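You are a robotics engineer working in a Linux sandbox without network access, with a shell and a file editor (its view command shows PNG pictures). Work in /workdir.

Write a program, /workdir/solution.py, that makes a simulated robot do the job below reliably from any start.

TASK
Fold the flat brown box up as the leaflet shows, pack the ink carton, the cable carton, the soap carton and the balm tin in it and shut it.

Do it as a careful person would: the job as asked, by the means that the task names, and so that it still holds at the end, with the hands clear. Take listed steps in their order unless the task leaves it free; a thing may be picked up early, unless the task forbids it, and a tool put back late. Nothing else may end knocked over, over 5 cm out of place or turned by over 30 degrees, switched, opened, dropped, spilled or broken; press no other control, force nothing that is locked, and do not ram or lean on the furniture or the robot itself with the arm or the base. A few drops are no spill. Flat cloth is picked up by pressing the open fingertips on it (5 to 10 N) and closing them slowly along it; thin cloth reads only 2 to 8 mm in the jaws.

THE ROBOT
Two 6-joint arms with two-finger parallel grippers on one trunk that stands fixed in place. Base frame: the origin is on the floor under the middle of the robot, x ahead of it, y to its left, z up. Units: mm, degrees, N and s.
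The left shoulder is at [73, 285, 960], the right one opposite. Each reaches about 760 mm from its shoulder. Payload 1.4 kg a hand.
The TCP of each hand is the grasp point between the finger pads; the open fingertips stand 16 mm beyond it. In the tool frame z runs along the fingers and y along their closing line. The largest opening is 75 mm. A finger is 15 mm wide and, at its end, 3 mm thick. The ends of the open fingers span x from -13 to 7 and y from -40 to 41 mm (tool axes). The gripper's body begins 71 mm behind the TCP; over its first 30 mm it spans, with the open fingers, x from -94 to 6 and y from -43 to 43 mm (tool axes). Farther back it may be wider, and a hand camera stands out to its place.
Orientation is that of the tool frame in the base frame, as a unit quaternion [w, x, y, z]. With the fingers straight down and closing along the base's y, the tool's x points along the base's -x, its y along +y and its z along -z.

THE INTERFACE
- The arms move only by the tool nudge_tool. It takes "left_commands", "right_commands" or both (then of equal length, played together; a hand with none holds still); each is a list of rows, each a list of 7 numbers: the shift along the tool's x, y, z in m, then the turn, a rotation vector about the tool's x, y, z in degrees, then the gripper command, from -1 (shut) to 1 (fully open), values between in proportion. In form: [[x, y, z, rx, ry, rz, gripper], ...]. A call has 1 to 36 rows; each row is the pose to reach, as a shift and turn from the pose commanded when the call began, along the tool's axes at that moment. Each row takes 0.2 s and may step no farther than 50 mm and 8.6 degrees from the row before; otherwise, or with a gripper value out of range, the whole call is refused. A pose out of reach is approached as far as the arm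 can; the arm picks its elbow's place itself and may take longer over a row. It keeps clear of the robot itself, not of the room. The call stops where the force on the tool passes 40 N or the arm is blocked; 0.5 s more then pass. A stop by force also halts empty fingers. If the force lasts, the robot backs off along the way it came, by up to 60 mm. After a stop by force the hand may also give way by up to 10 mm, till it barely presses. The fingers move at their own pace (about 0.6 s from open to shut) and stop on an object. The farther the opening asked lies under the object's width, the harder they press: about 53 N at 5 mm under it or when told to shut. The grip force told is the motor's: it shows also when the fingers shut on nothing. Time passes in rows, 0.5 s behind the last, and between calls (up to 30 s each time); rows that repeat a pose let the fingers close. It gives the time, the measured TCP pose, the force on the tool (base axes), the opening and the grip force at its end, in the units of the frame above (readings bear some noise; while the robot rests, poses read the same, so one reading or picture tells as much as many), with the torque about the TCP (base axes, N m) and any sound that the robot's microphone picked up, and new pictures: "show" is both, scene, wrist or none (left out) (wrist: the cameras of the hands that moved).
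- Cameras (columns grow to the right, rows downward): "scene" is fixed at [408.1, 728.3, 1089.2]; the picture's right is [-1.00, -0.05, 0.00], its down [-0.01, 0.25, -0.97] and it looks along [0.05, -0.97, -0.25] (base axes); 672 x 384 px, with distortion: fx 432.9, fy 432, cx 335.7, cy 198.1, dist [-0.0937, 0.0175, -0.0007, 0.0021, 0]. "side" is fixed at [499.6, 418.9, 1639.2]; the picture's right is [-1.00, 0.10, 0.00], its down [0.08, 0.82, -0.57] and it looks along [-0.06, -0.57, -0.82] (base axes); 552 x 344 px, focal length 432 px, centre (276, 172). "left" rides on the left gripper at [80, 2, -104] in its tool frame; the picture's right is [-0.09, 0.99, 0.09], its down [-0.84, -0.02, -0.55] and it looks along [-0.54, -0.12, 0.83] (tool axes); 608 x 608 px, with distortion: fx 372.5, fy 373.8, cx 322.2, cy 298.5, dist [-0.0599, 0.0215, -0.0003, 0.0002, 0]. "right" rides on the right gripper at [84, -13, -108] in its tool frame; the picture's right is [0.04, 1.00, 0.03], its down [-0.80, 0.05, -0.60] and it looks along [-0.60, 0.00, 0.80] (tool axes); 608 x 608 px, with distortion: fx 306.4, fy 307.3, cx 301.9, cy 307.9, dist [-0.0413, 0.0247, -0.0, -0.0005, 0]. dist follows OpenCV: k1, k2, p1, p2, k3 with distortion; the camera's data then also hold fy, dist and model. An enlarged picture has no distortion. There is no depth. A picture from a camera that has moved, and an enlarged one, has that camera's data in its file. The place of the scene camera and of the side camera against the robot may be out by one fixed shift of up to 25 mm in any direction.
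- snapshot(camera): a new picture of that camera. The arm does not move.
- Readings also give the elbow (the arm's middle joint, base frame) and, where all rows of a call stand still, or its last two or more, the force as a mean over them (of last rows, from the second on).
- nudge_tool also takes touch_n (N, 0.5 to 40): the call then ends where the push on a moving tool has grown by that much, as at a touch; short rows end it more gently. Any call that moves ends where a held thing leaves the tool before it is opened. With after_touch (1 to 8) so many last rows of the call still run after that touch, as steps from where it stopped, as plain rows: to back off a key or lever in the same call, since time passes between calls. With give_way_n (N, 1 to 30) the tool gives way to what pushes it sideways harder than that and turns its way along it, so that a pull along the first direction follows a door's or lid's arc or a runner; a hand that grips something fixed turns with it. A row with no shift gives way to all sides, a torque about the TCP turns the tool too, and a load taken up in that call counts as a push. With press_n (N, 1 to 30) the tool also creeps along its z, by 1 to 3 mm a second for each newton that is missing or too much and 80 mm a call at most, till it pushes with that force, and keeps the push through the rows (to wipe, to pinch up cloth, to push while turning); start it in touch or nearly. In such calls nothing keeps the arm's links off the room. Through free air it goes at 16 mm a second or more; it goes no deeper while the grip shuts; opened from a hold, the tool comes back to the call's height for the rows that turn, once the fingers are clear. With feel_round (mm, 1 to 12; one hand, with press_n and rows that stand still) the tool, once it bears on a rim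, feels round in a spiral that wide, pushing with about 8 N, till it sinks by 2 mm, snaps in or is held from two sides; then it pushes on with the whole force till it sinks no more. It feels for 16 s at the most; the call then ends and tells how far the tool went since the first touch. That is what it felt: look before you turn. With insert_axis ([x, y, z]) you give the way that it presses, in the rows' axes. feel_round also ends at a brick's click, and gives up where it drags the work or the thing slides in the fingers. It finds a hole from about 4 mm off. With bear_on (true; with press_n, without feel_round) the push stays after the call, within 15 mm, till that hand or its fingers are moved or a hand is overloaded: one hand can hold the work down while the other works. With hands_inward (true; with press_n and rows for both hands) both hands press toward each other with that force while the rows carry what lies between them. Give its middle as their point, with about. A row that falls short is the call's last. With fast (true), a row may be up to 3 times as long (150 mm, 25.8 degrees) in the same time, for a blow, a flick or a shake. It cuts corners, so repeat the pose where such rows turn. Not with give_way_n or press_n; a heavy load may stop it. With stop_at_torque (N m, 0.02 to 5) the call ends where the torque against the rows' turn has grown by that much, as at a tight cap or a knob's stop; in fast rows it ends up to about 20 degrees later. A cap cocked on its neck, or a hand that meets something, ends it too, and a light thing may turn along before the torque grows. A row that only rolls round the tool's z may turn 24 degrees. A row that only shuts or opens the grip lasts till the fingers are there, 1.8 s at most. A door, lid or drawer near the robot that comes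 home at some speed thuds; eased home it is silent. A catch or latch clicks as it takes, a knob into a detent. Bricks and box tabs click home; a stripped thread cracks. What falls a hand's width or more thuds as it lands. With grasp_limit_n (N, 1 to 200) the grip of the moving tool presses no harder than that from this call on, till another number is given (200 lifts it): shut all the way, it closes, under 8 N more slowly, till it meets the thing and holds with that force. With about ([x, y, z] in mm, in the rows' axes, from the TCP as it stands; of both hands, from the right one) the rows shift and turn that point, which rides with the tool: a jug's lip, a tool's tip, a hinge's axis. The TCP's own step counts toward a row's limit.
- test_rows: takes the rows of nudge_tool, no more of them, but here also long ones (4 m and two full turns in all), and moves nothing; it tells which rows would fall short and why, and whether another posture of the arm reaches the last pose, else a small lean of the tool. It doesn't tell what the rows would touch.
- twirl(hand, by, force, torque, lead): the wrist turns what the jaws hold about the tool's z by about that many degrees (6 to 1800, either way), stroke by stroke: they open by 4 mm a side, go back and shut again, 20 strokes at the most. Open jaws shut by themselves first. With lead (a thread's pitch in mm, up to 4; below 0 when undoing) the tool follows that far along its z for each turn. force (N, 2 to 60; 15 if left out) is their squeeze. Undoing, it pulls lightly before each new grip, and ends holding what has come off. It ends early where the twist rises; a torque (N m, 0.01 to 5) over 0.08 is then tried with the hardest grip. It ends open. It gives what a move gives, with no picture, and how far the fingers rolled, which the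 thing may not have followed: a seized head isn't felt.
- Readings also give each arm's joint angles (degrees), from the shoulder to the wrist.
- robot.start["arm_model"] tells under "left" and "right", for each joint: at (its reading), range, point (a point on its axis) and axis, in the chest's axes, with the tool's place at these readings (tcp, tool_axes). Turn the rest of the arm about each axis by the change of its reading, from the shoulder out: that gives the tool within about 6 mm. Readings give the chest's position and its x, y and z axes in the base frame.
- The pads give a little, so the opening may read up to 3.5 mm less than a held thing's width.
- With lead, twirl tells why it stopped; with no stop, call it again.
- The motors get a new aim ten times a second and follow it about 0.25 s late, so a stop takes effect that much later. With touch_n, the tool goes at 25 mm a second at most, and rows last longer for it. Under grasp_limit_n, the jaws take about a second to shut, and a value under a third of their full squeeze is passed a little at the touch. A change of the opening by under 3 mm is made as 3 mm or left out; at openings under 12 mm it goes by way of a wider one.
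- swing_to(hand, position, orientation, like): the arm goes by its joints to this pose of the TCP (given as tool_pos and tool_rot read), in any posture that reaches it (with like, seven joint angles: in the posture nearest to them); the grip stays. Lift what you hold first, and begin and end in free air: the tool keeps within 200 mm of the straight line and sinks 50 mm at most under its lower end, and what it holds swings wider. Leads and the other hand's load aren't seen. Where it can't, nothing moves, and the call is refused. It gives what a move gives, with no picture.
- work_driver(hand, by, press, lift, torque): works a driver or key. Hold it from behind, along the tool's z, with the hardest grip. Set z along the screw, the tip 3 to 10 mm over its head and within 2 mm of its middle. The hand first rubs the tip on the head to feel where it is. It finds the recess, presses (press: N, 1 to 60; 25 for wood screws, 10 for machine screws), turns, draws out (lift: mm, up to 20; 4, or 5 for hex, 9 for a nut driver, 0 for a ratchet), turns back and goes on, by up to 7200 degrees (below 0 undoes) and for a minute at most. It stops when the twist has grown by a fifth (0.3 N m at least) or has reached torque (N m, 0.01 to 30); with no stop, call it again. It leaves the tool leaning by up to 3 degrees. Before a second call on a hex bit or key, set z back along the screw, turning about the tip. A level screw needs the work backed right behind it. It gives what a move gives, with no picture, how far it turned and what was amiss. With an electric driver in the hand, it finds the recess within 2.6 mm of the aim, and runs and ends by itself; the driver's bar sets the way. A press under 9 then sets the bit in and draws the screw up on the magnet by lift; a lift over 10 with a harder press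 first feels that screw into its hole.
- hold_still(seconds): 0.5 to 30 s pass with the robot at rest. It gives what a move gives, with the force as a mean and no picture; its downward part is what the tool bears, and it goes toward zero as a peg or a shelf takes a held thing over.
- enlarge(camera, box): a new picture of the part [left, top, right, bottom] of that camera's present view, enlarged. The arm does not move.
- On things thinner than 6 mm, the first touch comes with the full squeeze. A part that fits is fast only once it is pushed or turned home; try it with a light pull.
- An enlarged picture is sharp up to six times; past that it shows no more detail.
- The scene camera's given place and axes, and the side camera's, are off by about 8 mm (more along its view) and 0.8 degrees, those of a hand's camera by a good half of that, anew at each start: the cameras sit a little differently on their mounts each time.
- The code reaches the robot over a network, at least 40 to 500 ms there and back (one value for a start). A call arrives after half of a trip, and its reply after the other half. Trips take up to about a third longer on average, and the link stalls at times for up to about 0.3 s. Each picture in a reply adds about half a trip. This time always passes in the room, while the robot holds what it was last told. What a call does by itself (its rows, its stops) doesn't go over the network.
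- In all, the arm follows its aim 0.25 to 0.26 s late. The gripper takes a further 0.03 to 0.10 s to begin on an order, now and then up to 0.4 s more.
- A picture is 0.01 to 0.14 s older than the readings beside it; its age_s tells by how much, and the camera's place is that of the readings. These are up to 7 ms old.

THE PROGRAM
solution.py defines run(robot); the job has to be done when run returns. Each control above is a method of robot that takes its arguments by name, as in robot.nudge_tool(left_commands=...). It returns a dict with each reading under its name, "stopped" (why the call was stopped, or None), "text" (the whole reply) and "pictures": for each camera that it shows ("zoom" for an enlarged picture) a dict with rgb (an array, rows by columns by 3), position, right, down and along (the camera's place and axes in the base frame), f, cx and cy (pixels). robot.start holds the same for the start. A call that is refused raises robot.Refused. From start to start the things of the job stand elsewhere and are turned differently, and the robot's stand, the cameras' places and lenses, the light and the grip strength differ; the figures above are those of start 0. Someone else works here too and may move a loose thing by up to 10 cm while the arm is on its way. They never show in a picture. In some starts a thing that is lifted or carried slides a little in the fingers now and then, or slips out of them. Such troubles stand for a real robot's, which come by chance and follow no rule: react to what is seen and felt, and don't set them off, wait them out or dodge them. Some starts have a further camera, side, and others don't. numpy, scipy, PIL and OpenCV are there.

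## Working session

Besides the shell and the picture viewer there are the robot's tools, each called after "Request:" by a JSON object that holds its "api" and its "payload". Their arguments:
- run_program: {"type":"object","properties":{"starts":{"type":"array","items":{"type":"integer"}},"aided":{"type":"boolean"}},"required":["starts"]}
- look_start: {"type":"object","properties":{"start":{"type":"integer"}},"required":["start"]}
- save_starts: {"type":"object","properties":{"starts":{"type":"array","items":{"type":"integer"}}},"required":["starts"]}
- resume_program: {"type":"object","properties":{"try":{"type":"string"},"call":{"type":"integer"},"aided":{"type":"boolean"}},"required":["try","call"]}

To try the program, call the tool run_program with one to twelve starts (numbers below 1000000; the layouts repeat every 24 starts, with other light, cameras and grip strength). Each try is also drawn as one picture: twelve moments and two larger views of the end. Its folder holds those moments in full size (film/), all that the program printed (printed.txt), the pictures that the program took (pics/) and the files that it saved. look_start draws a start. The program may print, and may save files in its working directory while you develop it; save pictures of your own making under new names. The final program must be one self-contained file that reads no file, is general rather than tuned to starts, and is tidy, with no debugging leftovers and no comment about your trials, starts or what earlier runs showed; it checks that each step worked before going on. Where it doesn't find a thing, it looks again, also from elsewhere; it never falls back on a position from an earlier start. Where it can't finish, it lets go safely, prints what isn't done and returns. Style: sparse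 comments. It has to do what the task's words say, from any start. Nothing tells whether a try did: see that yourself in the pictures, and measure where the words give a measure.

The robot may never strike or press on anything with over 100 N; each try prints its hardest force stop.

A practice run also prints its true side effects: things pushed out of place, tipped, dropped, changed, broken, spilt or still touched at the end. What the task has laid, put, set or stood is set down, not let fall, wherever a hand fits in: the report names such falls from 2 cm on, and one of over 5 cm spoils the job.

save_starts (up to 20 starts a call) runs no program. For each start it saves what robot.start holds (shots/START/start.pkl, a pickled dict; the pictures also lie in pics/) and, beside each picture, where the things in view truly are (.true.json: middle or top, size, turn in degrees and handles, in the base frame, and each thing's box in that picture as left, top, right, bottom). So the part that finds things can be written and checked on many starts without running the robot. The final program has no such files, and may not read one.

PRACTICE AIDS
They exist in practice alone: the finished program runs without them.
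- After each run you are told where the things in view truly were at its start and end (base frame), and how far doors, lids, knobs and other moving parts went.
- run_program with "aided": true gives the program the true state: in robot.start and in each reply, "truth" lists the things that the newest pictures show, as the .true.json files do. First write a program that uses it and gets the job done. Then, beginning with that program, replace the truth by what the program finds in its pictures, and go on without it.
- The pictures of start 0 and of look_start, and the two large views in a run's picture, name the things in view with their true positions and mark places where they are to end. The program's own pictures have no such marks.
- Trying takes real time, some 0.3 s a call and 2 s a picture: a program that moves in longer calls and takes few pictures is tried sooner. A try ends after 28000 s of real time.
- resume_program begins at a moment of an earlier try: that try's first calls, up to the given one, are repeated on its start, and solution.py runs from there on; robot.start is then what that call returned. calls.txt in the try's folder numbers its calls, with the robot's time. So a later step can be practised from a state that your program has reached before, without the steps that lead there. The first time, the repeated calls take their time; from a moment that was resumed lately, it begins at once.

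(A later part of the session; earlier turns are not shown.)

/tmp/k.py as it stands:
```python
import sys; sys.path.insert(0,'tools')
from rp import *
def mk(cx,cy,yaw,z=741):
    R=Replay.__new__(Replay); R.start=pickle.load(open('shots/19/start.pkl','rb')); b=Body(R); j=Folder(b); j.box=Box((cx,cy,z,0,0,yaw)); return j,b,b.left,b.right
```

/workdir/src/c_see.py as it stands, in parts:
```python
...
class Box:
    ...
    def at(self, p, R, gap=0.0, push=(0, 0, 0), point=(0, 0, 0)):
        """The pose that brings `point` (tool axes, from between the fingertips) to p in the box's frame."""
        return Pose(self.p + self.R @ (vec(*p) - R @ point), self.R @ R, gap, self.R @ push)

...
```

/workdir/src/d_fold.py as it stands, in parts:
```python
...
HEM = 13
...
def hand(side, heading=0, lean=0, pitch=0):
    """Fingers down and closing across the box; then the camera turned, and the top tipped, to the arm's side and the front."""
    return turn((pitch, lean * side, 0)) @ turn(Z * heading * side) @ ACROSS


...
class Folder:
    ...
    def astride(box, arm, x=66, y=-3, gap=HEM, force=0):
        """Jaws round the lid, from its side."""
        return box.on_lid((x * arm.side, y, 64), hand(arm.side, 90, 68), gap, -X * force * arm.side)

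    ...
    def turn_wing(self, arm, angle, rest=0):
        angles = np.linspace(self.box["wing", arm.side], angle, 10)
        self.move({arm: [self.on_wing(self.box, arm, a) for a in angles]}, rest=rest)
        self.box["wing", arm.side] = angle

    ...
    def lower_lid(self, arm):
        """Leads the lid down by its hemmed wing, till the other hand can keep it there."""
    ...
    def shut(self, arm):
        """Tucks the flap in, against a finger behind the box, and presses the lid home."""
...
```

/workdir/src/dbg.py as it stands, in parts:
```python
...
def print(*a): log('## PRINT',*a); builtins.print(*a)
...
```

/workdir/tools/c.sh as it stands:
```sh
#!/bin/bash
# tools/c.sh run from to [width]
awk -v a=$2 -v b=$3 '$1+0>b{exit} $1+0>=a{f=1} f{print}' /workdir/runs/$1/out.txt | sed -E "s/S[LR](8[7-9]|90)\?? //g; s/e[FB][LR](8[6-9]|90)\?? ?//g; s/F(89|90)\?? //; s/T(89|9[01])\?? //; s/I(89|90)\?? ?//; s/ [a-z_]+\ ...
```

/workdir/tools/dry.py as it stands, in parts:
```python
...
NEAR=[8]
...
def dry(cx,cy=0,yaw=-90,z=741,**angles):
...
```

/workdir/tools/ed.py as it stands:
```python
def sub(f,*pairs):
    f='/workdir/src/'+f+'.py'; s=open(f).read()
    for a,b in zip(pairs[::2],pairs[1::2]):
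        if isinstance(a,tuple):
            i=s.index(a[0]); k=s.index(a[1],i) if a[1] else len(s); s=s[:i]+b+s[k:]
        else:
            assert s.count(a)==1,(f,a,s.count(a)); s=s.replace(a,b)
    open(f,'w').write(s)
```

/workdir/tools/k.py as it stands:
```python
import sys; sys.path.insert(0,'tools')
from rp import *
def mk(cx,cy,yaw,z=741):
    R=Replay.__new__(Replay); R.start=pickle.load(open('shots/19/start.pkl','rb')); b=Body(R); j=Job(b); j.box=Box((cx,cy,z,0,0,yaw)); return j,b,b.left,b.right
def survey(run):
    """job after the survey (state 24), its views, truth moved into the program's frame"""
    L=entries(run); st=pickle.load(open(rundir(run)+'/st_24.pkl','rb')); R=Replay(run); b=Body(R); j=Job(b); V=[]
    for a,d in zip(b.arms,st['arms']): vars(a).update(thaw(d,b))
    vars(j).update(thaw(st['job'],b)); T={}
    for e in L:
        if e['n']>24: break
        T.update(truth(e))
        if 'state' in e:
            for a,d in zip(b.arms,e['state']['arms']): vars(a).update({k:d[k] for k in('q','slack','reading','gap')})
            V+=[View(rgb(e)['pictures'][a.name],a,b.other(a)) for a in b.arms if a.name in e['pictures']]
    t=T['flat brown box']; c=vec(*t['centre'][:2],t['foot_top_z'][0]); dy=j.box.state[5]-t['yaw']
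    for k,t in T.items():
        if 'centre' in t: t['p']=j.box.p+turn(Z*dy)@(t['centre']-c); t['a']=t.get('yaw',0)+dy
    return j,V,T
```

View /workdir/runs/065_start13/film.png

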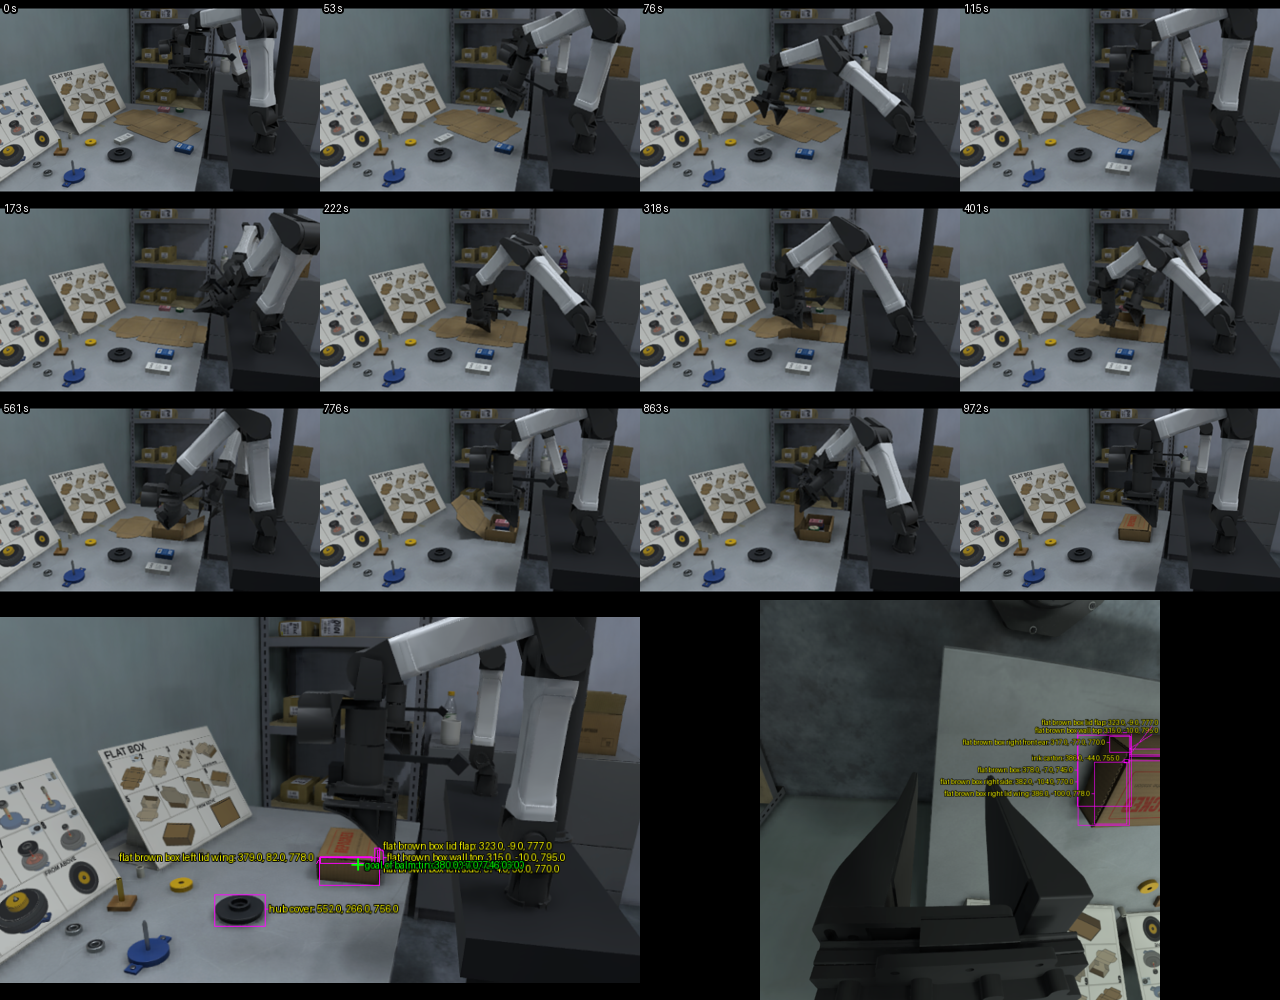

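```bash
cd /workdir && python - <<'E'
import sys; sys.path.insert(0,'tools')
from ed import sub
sub('e_pack','self.turn_wing(right, 89, 8)','self.turn_wing(right, 93, 5)')
sub('d_fold','gap=HEM, force=0):','gap=HEM, force=0, z=64):','(x * arm.side, y, 64)','(x * arm.side, y, z)',
'((66, -8, 26), (76, -14, 46), (92, -16, 58), (140, -16, 58))','((66, -8, 26), (76, -15, 50, 0, 72), (86, -21, 64, 0, 82), (140, -21, 64, 0, 86))',
'def hem(self, arm, gap, y=-2)','def hem(self, arm, gap, y=-4)','for y in (-2, 2, -5)','for y in (-4, 0, -7)')
E
cat > /tmp/w.py <<'E'
import sys; sys.path.insert(0,'/workdir/tools')
from dry import *
NEAR[0]=12
j,b,l,r=dry(float(sys.argv[1]),float(sys.argv[2]),S=90,e=90,F=90,T=90,I=90,B=68,L=22,w=95,fl=56)
l.goal=j.astride(j.box,l); r.goal=j.box.at((60,38,201),hand(1,90,20,56))
j.lower_lid(l); j.shut(r); print(b.robot.worst)
E
python /tmp/w.py 370 -10 | head -9;  python /tmp/w.py 370 20 | sed -n '6,8p'; tools/c.sh 065_start13 192 206 170
```

```text
1 lower_lid r:12J4  Lf:L=2 Lf:fl=0 Lf:wL=0
2 lower_lid l:24J5  Lf:L=0 Lf:fl=0 Lf:wL=0
3 lower_lid l:29J5  Lf:L=0 Lf:fl=0 Lf:wL=0
4 lower_lid l:14J4  Lf:L=0 Lf:fl=0 Lf:wL=0
5 lower_lid r:16J4  Lf:L=2 Lf:fl=0 Lf:wL=0
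6 lower_lid r:30J4  Lf:L=2 Lf:fl=0 Lf:wL=0 Rf:L=0 Rf:fl=0
7 lower_lid l:10J4  Lf:L=5 Lf:fl=6 Lf:wL=0 Rf:L=0 Rf:fl=0 Lf:SL=9
8 shut r:34J3 l:17plat  Rf:L=0 Rf:fl=0
9 shut l:24J3 gap 22 wrist-j5 Rf:L=0 Rf:fl=0 Lf:B=0 Lf:L=0
6 lower_lid r:28J3  Lf:L=2 Lf:fl=0 Lf:wL=0 Rf:L=0 Rf:fl=0
7 lower_lid l:13plat  Lf:L=5 Lf:fl=6 Lf:wL=0 Rf:L=0 Rf:fl=0 Lf:SL=9
8 shut r:31J3 l:20plat  Rf:L=0 Rf:fl=0
194 hop L -40,-28,12 d 2,0,0 f -3,0,5 g0 | 416,-19,745,-92,0 eBR-35
195 pin L -43,-31,0 d -1,-3,-3 f -3,0,-10 g0 | 416,-19,745,-92,0 eBR-35
196 hop R 112,69,35 d 0,-1,-1 f 0,0,5 g75 | 416,-19,745,-92,0 eBR-35
197 fold_ear R 85,83,29 d 4,-2,-1 f -1,0,2 g8 | 417,-19,745,-92,0 SR92 eBR26
198 grip R 85,82,29 d 3,-2,-1 f 0,0,2 g2 | 417,-19,745,-92,0 SR91 eBR34
199 twist_ear R 83,57,31 d -1,16,1 f 0,-3,6 g6 | 417,-18,746,-90,1 SR82 eBR131
200 twist_ear R 76,72,29 d 5,8,-1 f -1,-2,3 g3 | 417,-17,745,-90,0 SR85 
201 twist_ear R 75,65,69 d 5,1,-1 f -1,0,1 g25 | 417,-17,745,-90,0 SR85 eBR75
202 hop R 49,56,41 d -4,-3,11 f -5,2,-14 g45 | 417,-17,745,-90,0 SR92 eBR69
203 grip R 43,66,42 d -9,7,12 f -4,1,-13 g0 | 417,-17,745,-90,0 SR92 
## MISS 203 Missed('the jaws did not get the card')
204 retreat L -41,-32,1 d 3,0,2 f -1,0,0 g0 R 42,69,46 d -1,3,4 f -3,0,-6 g0 | 417,-17,745,-90,0 SR92 
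205 retreat L -41,-32,1 d 3,0,2 f -1,0,0 g0 R 42,69,46 d -1,3,4 f -3,0,-6 g0 | 417,-17,745,-90,0 SR92 
206 retreat L -62,-42,37 d 1,-2,-2 f -2,0,3 g0 R 52,63,84 d 0,-2,-2 f 0,0,1 g0 | 417,-17,745,-90,0 eBR75
```

```bash
cd /workdir && wc src/*.py && cat tools/b.sh tools/full.txt tools/f.sh
```

```text
    70    170   1465 src/a_math.py
   256   1564  11775 src/b_arm.py
    75    287   4225 src/base0.py
   361   2223  17434 src/c_see.py
   186   1162   9199 src/c_table.py
     1     66    444 src/cal.py
   543   3515  28965 src/d_fold.py
   109    537   7271 src/dbg.py
    49    246   3512 src/dbg0.py
    21     29   1489 src/e1.py
    16     38    922 src/e2.py
    30     75   1712 src/e3.py
    31     84   1945 src/e4.py
    18     51    820 src/e5.py
    20     44   1219 src/e6.py
    24     53   1465 src/e7.py
     7     29    521 src/e8.py
    21     54   1396 src/e9.py
   386   2200  19298 src/e_pack.py
    38    103   2044 src/kin0.py
  2262  12530 117121 total
#!/bin/bash
# tools/b.sh [run call] < tail   : builds solution.py (debug); with run+call embeds that saved state
cd /workdir; cat > /tmp/tail.py; cat src/[a-e]_*.py src/dbg.py /tmp/tail.py > solution.py
[ -n "$1" ] && python -c "
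import base64,zlib;print('STATE=',base64.b64encode(zlib.compress(open('runs/$1/st_$2.pkl','rb').read())))" >> solution.py
python -m py_compile solution.py
def run(robot): debug(robot,whole,MARKS)
#!/bin/bash
# tools/f.sh prefix starts... : events
p=$1; shift; for s in "$@"; do echo "== $s"; grep -E '^## (>|EXC|MISS|PRINT|.* end )' /workdir/runs/${p}_start$s/out.txt | grep -v -E 'roll_front.*(left the tool|click)' | sed -E "s/S[LR](8[7-9]|90)\?? //g; s/e[FB][LR](8[6-9]|90)\?? //g; s/stopped in row [0-9]+ //; s/; the command.*//; s/the held thing //; s/row [0-9]+ \(//; s/Not done.*//" | cut -c4-${C:-130} | tail -${N:-9}; done
```

```bash
cd /workdir && cat src/a_math.py src/b_arm.py src/dbg.py
```

```text
"""Folds a flat mailer box, packs four small goods into it and shuts it."""
import contextlib
import functools
import itertools
import re

import cv2
import numpy as np
from scipy.ndimage import gaussian_filter1d, map_coordinates
from scipy.optimize import least_squares
from scipy.spatial.transform import Rotation


class Failed(Exception):
    """A step did not work and cannot be put right."""


class Missed(Failed):
    """A step did not work, and can be tried again."""


# ---------------------------------------------------------------- geometry

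X, Y, Z = np.eye(3)
norm = np.linalg.norm


def vec(*values):
    return np.array(values, float)


def unit(v):
    return np.asarray(v, float) / norm(v)


def sin(degrees):
    return np.sin(np.radians(degrees))


def cos(degrees):
    return np.cos(np.radians(degrees))


def atan(y, x):
    return np.degrees(np.arctan2(y, x))


def wrap(degrees, period=360):
    return (degrees + period / 2) % period - period / 2


def turn(rotation_vector):
    return cv2.Rodrigues(np.radians(np.asarray(rotation_vector, float)))[0]


def turn_vector(R):
    return np.degrees(Rotation.from_matrix(R).as_rotvec())


def aim(fingers, closing):
    """Tool axes with z along `fingers` and y as near to `closing` as can be."""
    z = unit(fingers)
    y = unit(closing - z * (z @ closing))
    return np.c_[np.cross(y, z), y, z]


def block(xs, ys, zs):
    return np.array(list(itertools.product(xs, ys, zs)), float)


# ---------------------------------------------------------------- arms

LOW = vec(-148, -88, 2, -88, 2, -118)
HIGH = vec(173, 118, 175, 88, 178, 118)
STIFFNESS = vec(320, 340, 340, 10, 10, 10)
STICTION = vec(0.08, 0.33, 0.2, 0.7, 0.45, 0.6)
PLAY = vec(0.14, 0.06, 0, 0, 0.04, 0.07)
TCP = vec(44, 0, 166.3)
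TIP = vec(0, 0, 16)
OPEN = 75.0
PLATFORM_X, PLATFORM_Z = 160, 845


def links(side, q):
    """Origin and axes of each link; the last is the TCP's."""
    p, R = vec(60, -300 * side, 960), turn(Z * side * q[0])
    out = [(p, R)]
    for shift, angle in (((20, 0, 0), q[1]), ((0, 0, 264), q[2]), ((-60, 0, 245), q[3])):
        p, R = p + R @ shift, R @ turn(Y * angle)
        out.append((p, R))
    p, R = p + R[:, 2] * 74, R @ turn(X * side * (q[4] - 90))
    out.append((p, R))
    R = R @ turn(Z * side * q[5])
    return out + [(p + R @ TCP, R)]


def solve(side, p, R):
    """Joint angles for a TCP pose, or None where it is too far."""
    wrist = p - R @ TCP - (60, -300 * side, 960)
    heading = atan(wrist[1], wrist[0])
    M = turn(-Z * heading) @ R
    lean = np.degrees(np.arcsin(np.clip(-M[1, 2], -1, 1)))
    pitch = atan(M[0, 2], M[2, 2]) % 360
    r, z = norm(wrist[:2]) - 20 - 74 * sin(pitch), wrist[2] - 74 * cos(pitch)
    fore = np.hypot(245, 60)
    c = (r * r + z * z - 264 ** 2 - fore ** 2) / (2 * 264 * fore)
    if abs(c) > 1:
        return None
    bend = np.degrees(np.arccos(c))
    shoulder = atan(r, z) - atan(fore * sin(bend), 264 + fore * cos(bend))
    elbow = bend + atan(60, 245)
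    return vec(side * heading, shoulder, elbow, pitch - shoulder - elbow, 90 + side * lean,
               side * atan(M[1, 0], M[1, 1]))


def tip_jacobian(side, q):
    frames = links(side, q)
    tip = frames[5][0] + frames[5][1] @ TIP
    axes = [R[:, k] * s for (_, R), k, s in zip(frames, (2, 1, 1, 1, 0, 2), (side, 1, 1, 1, side, side))]
    points = [p for p, _ in frames[:5]] + [frames[4][0]]
    return np.cross(axes, tip - np.array(points)).T / 1000


class Pose:
    """Where the fingertips are to be, how wide open, and the force they are to push with."""

    def __init__(self, p, R, gap=0.0, push=(0, 0, 0)):
        self.p, self.R, self.gap, self.push = vec(*p), R, gap, vec(*push)

    def but(self, shift=0, **changes):
        return Pose(**{**vars(self), "p": self.p + shift, **changes})

    def towards(self, other, t):
        return Pose(self.p + (other.p - self.p) * t, self.R @ turn(turn_vector(self.R.T @ other.R) * t),
                    self.gap + (other.gap - self.gap) * t, self.push + (other.push - self.push) * t)


def hand_parts(pose):
    """Fingers, body, motor and camera as convex sets of points."""
    g = pose.gap / 2
    finger = np.vstack([block((-6, 6), (g, g + 2.5), [0]), block((-50, 6), (g, g + 16), [-47]),
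                        block((-95, 6), (g, g + 24), (-68, -78))])
    wide = max(42, g + 24)
    parts = [finger, finger * (1, -1, 1), block((-95, 6), (-wide, wide), (-78, -102)),
             block((-76, -12), (-32, 32), (-102, -215)), block((-12, 102), (-22, 22), (-115, -150))]
    return [pose.p + part @ pose.R.T for part in parts]


HAND = np.vstack(hand_parts(Pose(TIP, np.eye(3), 50)) + [block((-76, -12), (-32, 32), (-130, -160, -190))])


class Arm:
    def __init__(self, name, side):
        self.name, self.side = name, side
        self.offsets, self.base, self.mount = np.zeros(6), np.zeros(3), np.zeros(6)
        self.lead, self.slack = np.zeros(6), np.zeros(6)
        self.gains = np.ones(3)
        self.q = self.goal = self.commanded = None
        self.adrift = False

    def read(self, reply):
        w, x, y, z = reply[self.name + "_tool_rot"]
        self.reading = vec(*reply[self.name + "_tool_pos"]), Rotation.from_quat([x, y, z, w]).as_matrix()
        q = np.delete(reply[self.name + "_joint angles"], 2)
        finer = solve(self.side, *self.reading)
        if finer is not None and abs(finer - q).max() < 1:
            q = finer
        if self.q is not None:
            self.slack = np.clip(self.slack + self.q - q, -PLAY, PLAY)
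        self.q = q
        self.gap, self.squeeze = reply[self.name + "_finger_gap"], reply[self.name + "_finger_force"]

    def pose_at(self, q, gap=0.0):
        p, R = links(self.side, q + self.offsets)[5]
        return Pose(p + R @ TIP + self.base, R, gap)

    @property
    def now(self):
        return self.pose_at(self.q + self.slack, self.gap)

    @property
    def astray(self):
        return self.now.p - self.goal.p

    @property
    def load(self):
        """The force that the fingertips exert, from how far the joints trail their command."""
        lag = solve(self.side, *self.commanded) - self.q - self.lead
        give = np.degrees(tip_jacobian(self.side, self.q) / STIFFNESS)
        return np.linalg.lstsq((give / (STICTION + 0.1)).T, lag / (STICTION + 0.1), rcond=None)[0]

    def joints(self, pose):
        q = solve(self.side, pose.p - pose.R @ TIP - self.base, pose.R)
        return None if q is None else q - self.offsets

    def margin(self, pose):
        """Room left to the nearest joint limit, to a stretched elbow and to the robot's platform."""
        q = self.joints(pose)
        if q is None:
            return -99
        p, R = links(self.side, q)[5]
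        x, _, z = (p + HAND @ R.T).T
        return min((q - LOW).min(), (HIGH - q).min(), (q[2] - 22) / 2, np.maximum(x - PLATFORM_X, z - PLATFORM_Z).min())

    def between(self, a, b, t):
        """The pose at which each joint has turned that part of its way from a to b."""
        first, last = self.joints(a), self.joints(b)
        if first is None or last is None:
            raise Missed(f"the {self.name} hand cannot reach {np.round(b.p)}")
        return self.pose_at(first + t * (last - first), a.towards(b, t).gap)

    def stretch(self, pose, rise=0):
        """`pose`, with the fingers pointed away from the shoulder as far as it takes to get there."""
        across = unit(np.cross(pose.p - (60, -300 * self.side, 0), Z))
        tilted = [pose.but(R=turn(across * pitch) @ pose.R) for pitch in range(0, 56, 5)]
        return max(tilted, key=lambda p: min(6, self.margin(p), self.margin(p.but(rise * Z))))

    def command_for(self, pose, before):
        """The TCP pose to ask for, so that the soft joints end at `pose` with its push."""
        q = self.joints(pose)
        self.lead = np.clip(self.lead + 1.5 * (q - self.joints(before)), -STICTION, STICTION)
        load = np.degrees(tip_jacobian(self.side, q).T @ pose.push / STIFFNESS)
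        return links(self.side, np.clip(q + self.lead + load, LOW + 0.7, HIGH - 0.7))[5]

    def rows(self, poses):
        p0, R0 = self.commanded
        out = []
        for pose in poses:
            last, step = Pose(*self.commanded), Pose(*self.command_for(pose, self.goal))
            step = last.towards(step, 1 / max(1, norm(step.p - last.p) / 48, norm(turn_vector(last.R.T @ step.R)) / 8))
            self.commanded = p, R = step.p, step.R
            self.goal = pose
            grip = np.clip(pose.gap / OPEN * 2 - 1, -1, 1)
            out.append([float(v) for v in (*R0.T @ (p - p0) / 1000, *turn_vector(R0.T @ R), grip)])
        return out

    def resync(self, reading):
        self.commanded = reading
        self.goal = self.pose_at(self.q, self.goal.gap if self.goal else self.gap)
        self.lead = np.zeros(6)


class Body:
    """Both arms, moved through fingertip poses."""

    def __init__(self, robot):
        self.robot, self.clicks = robot, 0
        self.arms = self.left, self.right = Arm("left", -1), Arm("right", 1)
        self.take(robot.start)
        for arm in self.arms:
            arm.resync(arm.reading)

    def take(self, reply):
        self.reply = reply
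        self.clicks += reply["text"].count("click")
        for arm in self.arms:
            arm.read(reply)

    def move(self, paths, speed=150, ease=True, rest=0, carrying=False, **options):
        """Takes each arm through its poses in step."""
        paths = {arm: [path] if isinstance(path, Pose) else list(path) for arm, path in paths.items()}
        legs = max(map(len, paths.values()))
        paths = {arm: [arm.goal] + path + path[-1:] * (legs - len(path)) for arm, path in paths.items()}
        lengths = [max(self.row_count(path[i], path[i + 1], speed) for path in paths.values()) for i in range(legs)]
        marks = np.r_[0, np.cumsum(lengths)]
        tail = [t for t in (0.9, 0.35, 0.08) if ease and t < marks[-1] - 0.2] + [0]
        ticks = np.linspace(0, marks[-1] - tail[0], int(np.ceil(marks[-1] - tail[0])) + 1)[1:]
        ticks = np.interp(np.r_[ticks, marks[-1] - vec(*tail[1:], *[0] * rest)], marks, range(legs + 1))
        rows = {}
        for arm, path in paths.items():
            rows[arm] = [path[i].towards(path[i + 1], t - i) for t in ticks for i in [min(int(t), legs - 1)]]
            if min(map(arm.margin, rows[arm])) < min(0.5, arm.margin(arm.goal) - 1):
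                raise Missed(f"the {arm.name} hand cannot reach {np.round(min(rows[arm], key=arm.margin).p)}")
        self.play(rows, carrying, options)

    def play(self, rows, carrying, options):
        """Sends the rows. Card that gives way in the jaws stops a call, which slackens both arms; then both go on."""
        stops, goals = 0, {arm: arm.goal for arm in self.arms}
        while any(rows.values()):
            still = {arm: arm.reading for arm in self.arms if all(norm(pose.p - arm.goal.p) < 1 for pose in rows.get(arm, []))}
            self.take(self.robot.nudge_tool(**{arm.name + "_commands": arm.rows(rows[arm][:36]) for arm in rows}, **options))
            stop = self.reply["stopped"] or "".join(re.findall(r"\w+ hand out of reach", self.reply["text"]))
            if not stop:
                rows = {arm: poses[36:] for arm, poses in rows.items()}
                continue
            done, count, stops = int(re.search(r"\d+|$", stop)[0] or 1) - 1, max(map(len, rows.values())), stops + 1
            for arm in self.arms if self.reply["stopped"] else rows:
                arm.resync(still.get(arm, arm.reading))
                arm.adrift = True
            rows = {arm: rows.get(arm, [goals[arm]] * count)[done:] for arm in self.arms}
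            if carrying or stops > 4 or "left the tool" not in stop:
                raise Missed(stop)

    def anchor(self, arm):
        """After a stop the commanded pose is only roughly known; a swing in free air makes it exact again."""
        if arm.adrift:
            p, R = arm.commanded
            x, y, z, w = Rotation.from_matrix(R).as_quat().tolist()
            with contextlib.suppress(self.robot.Refused):
                self.take(self.robot.swing_to(hand=arm.name, position=p.tolist(), orientation=[w, x, y, z],
                                              like=np.insert(arm.q, 2, 0).tolist()))
                arm.adrift = False

    @staticmethod
    def row_count(a, b, speed):
        swing = norm(turn_vector(a.R.T @ b.R)) / min(6.5, 2 + speed / 20) + norm(b.push - a.push) / 3
        return max(norm(b.p - a.p) / (0.2 * speed), swing, abs(b.gap - a.gap) / min(25, 0.4 * speed), 1e-3)

    def travel(self, goals, **options):
        """Goes to each goal by turning the joints evenly."""
        for arm in goals:
            self.anchor(arm)
        self.move({arm: [arm.between(arm.goal, goal, t / 8) for t in range(1, 9)] for arm, goal in goals.items()}, 200, **options)

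    def other(self, arm):
        return self.arms[arm.side < 0]

    def look(self, *arms):
        return [View(self.robot.snapshot(camera=arm.name)["pictures"][arm.name], arm, self.other(arm)) for arm in arms]

    def grip(self, arm, force):
        arm.goal = arm.goal.but(gap=0.0)
        self.move({arm: arm.goal}, grasp_limit_n=force)
        return arm.gap


# ---------------------------------------------------------------- DEBUG
import builtins, pickle, sys, traceback, time, base64, zlib
np.set_printoptions(precision=1,suppress=True,linewidth=220)
def log(*a): builtins.print(*a,file=open('out.txt','a'))
def print(*a): log('## PRINT',*a); builtins.print(*a)
SHORT={'left side':'SL','right side':'SR','left front ear':'eFL','right front ear':'eFR','left back ear':'eBL','right back ear':'eBR','front wall':'F','wall top':'T','inner wall':'I','back wall':'B','lid':'L','lid flap':'fl','left lid wing':'wL','right lid wing':'wR'}
MINE={('side',-1):'SL',('side',1):'SR',('ear',-1,-1):'eFL',('ear',1,-1):'eFR',('ear',-1,1):'eBL',('ear',1,1):'eBR','front':'F','top':'T','inner':'I','back':'B','lid':'L','flap':'fl',('wing',-1):'wL',('wing',1):'wR'}
def ii(v): return ','.join(str(int(round(x))) for x in v)
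def freeze(o,top=False):
    if isinstance(o,Arm) and not top: return ('@arm',o.side)
    if type(o).__name__=='View': return ('@obj','View',{k:freeze(v) for k,v in vars(o).items() if k not in('raw','hidden','votes')})
    if hasattr(o,'__dict__') and type(o).__name__ in globals(): return ('@obj',type(o).__name__,{k:freeze(v) for k,v in vars(o).items()})
    if isinstance(o,list): return [freeze(x) for x in o]
    if isinstance(o,dict): return {k:freeze(v) for k,v in o.items()}
    return o
def thaw(o,b):
    if isinstance(o,tuple) and o and isinstance(o[0],str) and o[0]=='@arm': return b.arms[o[1]>0]
    if isinstance(o,tuple) and o and isinstance(o[0],str) and o[0]=='@obj':
        x=object.__new__(globals()[o[1]]); vars(x).update(thaw(o[2],b)); return x
    if isinstance(o,list): return [thaw(x,b) for x in o]
    if isinstance(o,dict): return {k:thaw(v,b) for k,v in o.items()}
    return o
class Spy:
    def __init__(s,r,n=0): s.r=r; s.start=r.start; s.Refused=r.Refused; s.n=n; s.T={}; s.job=None; s.upd(r.start); s.t=0; s.keep(r.start,'start')
    def upd(s,r):
        s.fresh={t['name'].replace('flat brown box ',''):t for t in r.get('truth',[])}; s.T.update(s.fresh)
    def keep(s,r,tag):
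        e={a:b for a,b in r.items() if a!='pictures'}; e['pictures']={a:{c:d for c,d in b.items() if c!='rgb'} for a,b in r.get('pictures',{}).items()}; e['n']=s.n; e['tag']=tag
        if s.job and e['pictures']: e['state']=s.state()
        pickle.dump(e,open('log.pkl','ab'))
    def state(s):
        j=s.job; return dict(n=s.n,arms=[freeze(a,True)[2] for a in j.body.arms],job={k:freeze(v) for k,v in vars(j).items() if k!='body' and not callable(v)})
    def truth(s,all=False):
        b=s.T.get('flat brown box')
        return (ii([*b['centre'],b['yaw'],b['tilt']]) if b else '')+' '+' '.join(f"{v}{s.T[n]['now']:.0f}"+'?'*(n not in s.fresh) for n,v in SHORT.items() if n in (s.T if all else s.fresh) and abs(s.T[n]['now'])>1.5)
    def mark(s,name):
        pickle.dump(s.state(),open(f'st_{s.n}.pkl','wb')); log('##',s.n,f'{s.t:.0f}s',name,'|',s.truth(True))
    def __getattr__(s,name):
        def f(**k):
            r=getattr(s.r,name)(**k); s.n+=1; s.upd(r); s.t=r.get('t',s.t)
            st=[f.name for f in traceback.extract_stack() if f.filename.endswith('solution.py')]; tag='/'.join([x for x in st if x not in('run','f','move','play','main','<genexpr>','<lambda>','w','go','debug','<listcomp>')][-2:])
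            o=[]
            if 'left_tool_pos' in r and s.job:
                for a in s.job.body.arms:
                    a.read(r)
                    if a.name+'_commands' in k or k.get('hand')==a.name:
                        B=s.job.box; R,p=(B.R,B.p) if B else (np.eye(3),0)
                        o+=[a.name[0].upper(),ii(R.T@(a.now.p-p)),'d',ii(R.T@(a.now.p-a.goal.p)),'f',ii(R.T@a.load),'g%.0f'%a.gap]
            if o: log(s.n,tag,*o,'|',s.truth())
            for l in r['text'].split('\n'):
                if 'left_tool_pos' in r and not l.startswith(('t:','left_','right_','chest','left joints','right joints','stops so','picture')) and 'mean' not in l[:40]: log('## >',s.n,tag,l.replace('out of reach, approached as far as the arm can','OOR')[:130])
            s.keep(r,tag)
            return r
        return f
STATE=None; SPY=None
final_run=run; RealJob=Job
def whole(j,b,l,r):
    global Job,Body
    watch(j); Job=lambda body:j; Body=lambda robot:b; final_run(SPY)
def debug(robot,go,marked=()):
    global SPY
    st=STATE and pickle.loads(zlib.decompress(base64.b64decode(STATE)))
    SPY=Spy(robot,st['n'] if st else 0)
    if 'left_tool_pos' not in SPY.start: SPY.start=SPY.hold_still(seconds=0.5)
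    b=Body(SPY); j=SPY.job=Job(b)
    if st:
        for a,d in zip(b.arms,st['arms']): vars(a).update(thaw(d,b))
        vars(j).update(thaw(st['job'],b))
    def wrapped(name):
        fn=getattr(j,name)
        def w(*a,**k):
            r=fn(*a,**k); SPY.mark(name+'('+','.join(str(getattr(x,'name',x))[:12] for x in a if isinstance(x,(int,float,str)) or hasattr(x,'name'))+')'+(f'={r}' if isinstance(r,(bool,np.bool_)) else '')); return r
        setattr(j,name,w)
    for name in marked: wrapped(name)
    try: go(j,b,*b.arms)
    except Exception: log('## EXC',traceback.format_exc().strip().split('\n')[-1],[(f.name,f.lineno) for f in traceback.extract_tb(sys.exc_info()[2])][1:]); builtins.print('exception')
    SPY.mark('end')
def boxerr(j):
    t=SPY.T.get('flat brown box')
    if t:
        e=np.r_[j.box.p-[*t['centre'][:2],t['foot_top_z'][0]],wrap(j.box.state[5]-t['yaw'])]
        if not hasattr(j,'e0'): j.e0=e
        log('## box',ii(j.box.state[[0,1,2,5]]),'err',e-j.e0,'sup %.2f'%getattr(j.box,'support',0),' '.join(f'{v}{j.box[n]:.0f}/{SPY.T[k]["now"]:.0f}' for n,v in MINE.items() for k in SPY.fresh if SHORT.get(k)==v and abs(j.box[n]-SPY.T[k]['now'])>5))
def cheat(j):
    t=SPY.T['flat brown box']; j.box.state[[0,1,5]]=np.r_[t['centre'][:2],t['yaw']]+j.e0[[0,1,3]]
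def cheat2(j):
    cheat(j); inv={v:n for n,v in SHORT.items()}
    for n,v in MINE.items():
        if inv[v] in SPY.T: j.box[n]=SPY.T[inv[v]]['now']
def goodlog(j,name):
    t=SPY.T.get(name); g=j.goods[name]; b=SPY.T['flat brown box']
    if t: log('## good',name,ii(g.p),'err',ii([*(g.p-[*t['centre'][:2],t['foot_top_z'][0]]-j.e0[:3]),wrap(g.yaw-t['yaw']-j.e0[3],180)*(not g.round)]),'tilt',t.get('tilt'),'?'*(name not in SPY.fresh),'inbox',ii(turn(-Z*b['yaw'])@(vec(*t['centre'])-b['centre'])))
def watch(j):
    loc,sh,sv,rt=j.locate,j.shift,j.survey,j.retreat
    def survey():
        r=sv(); vars(j).pop('e0',0); boxerr(j); return r
    def retreat(*a,**k): log('## MISS',SPY.n,repr(sys.exc_info()[1])); return rt(*a,**k)
    j.survey,j.retreat=survey,retreat
    def locate(*a,**k):
        r=loc(*a,**k)
        if 'flat brown box' not in SPY.T: log('## box',SPY.n,ii(j.box.state[[0,1,2,5]]),'sup %.2f'%getattr(j.box,'support',0),' '.join(f'{v}{j.box[n]:.0f}' for n,v in MINE.items() if abs(j.box[n])>2.5))
        boxerr(j); return r
    def shift(name,places):
        r=sh(name,places)
        if 'flat brown box' in SPY.T: goodlog(j,name)
        else: log('## good',name,ii(j.goods[name].p))
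        return r
    j.locate,j.shift=locate,shift
MARKS=['take_stock','shift','pull','search','locate','lay_out','tip_forward','fold_side','fold_ear','raise_front','roll_front','raise_lid','hem','stand_lid','fold_wings','pack','fold_flap','lower_lid','shut']
```

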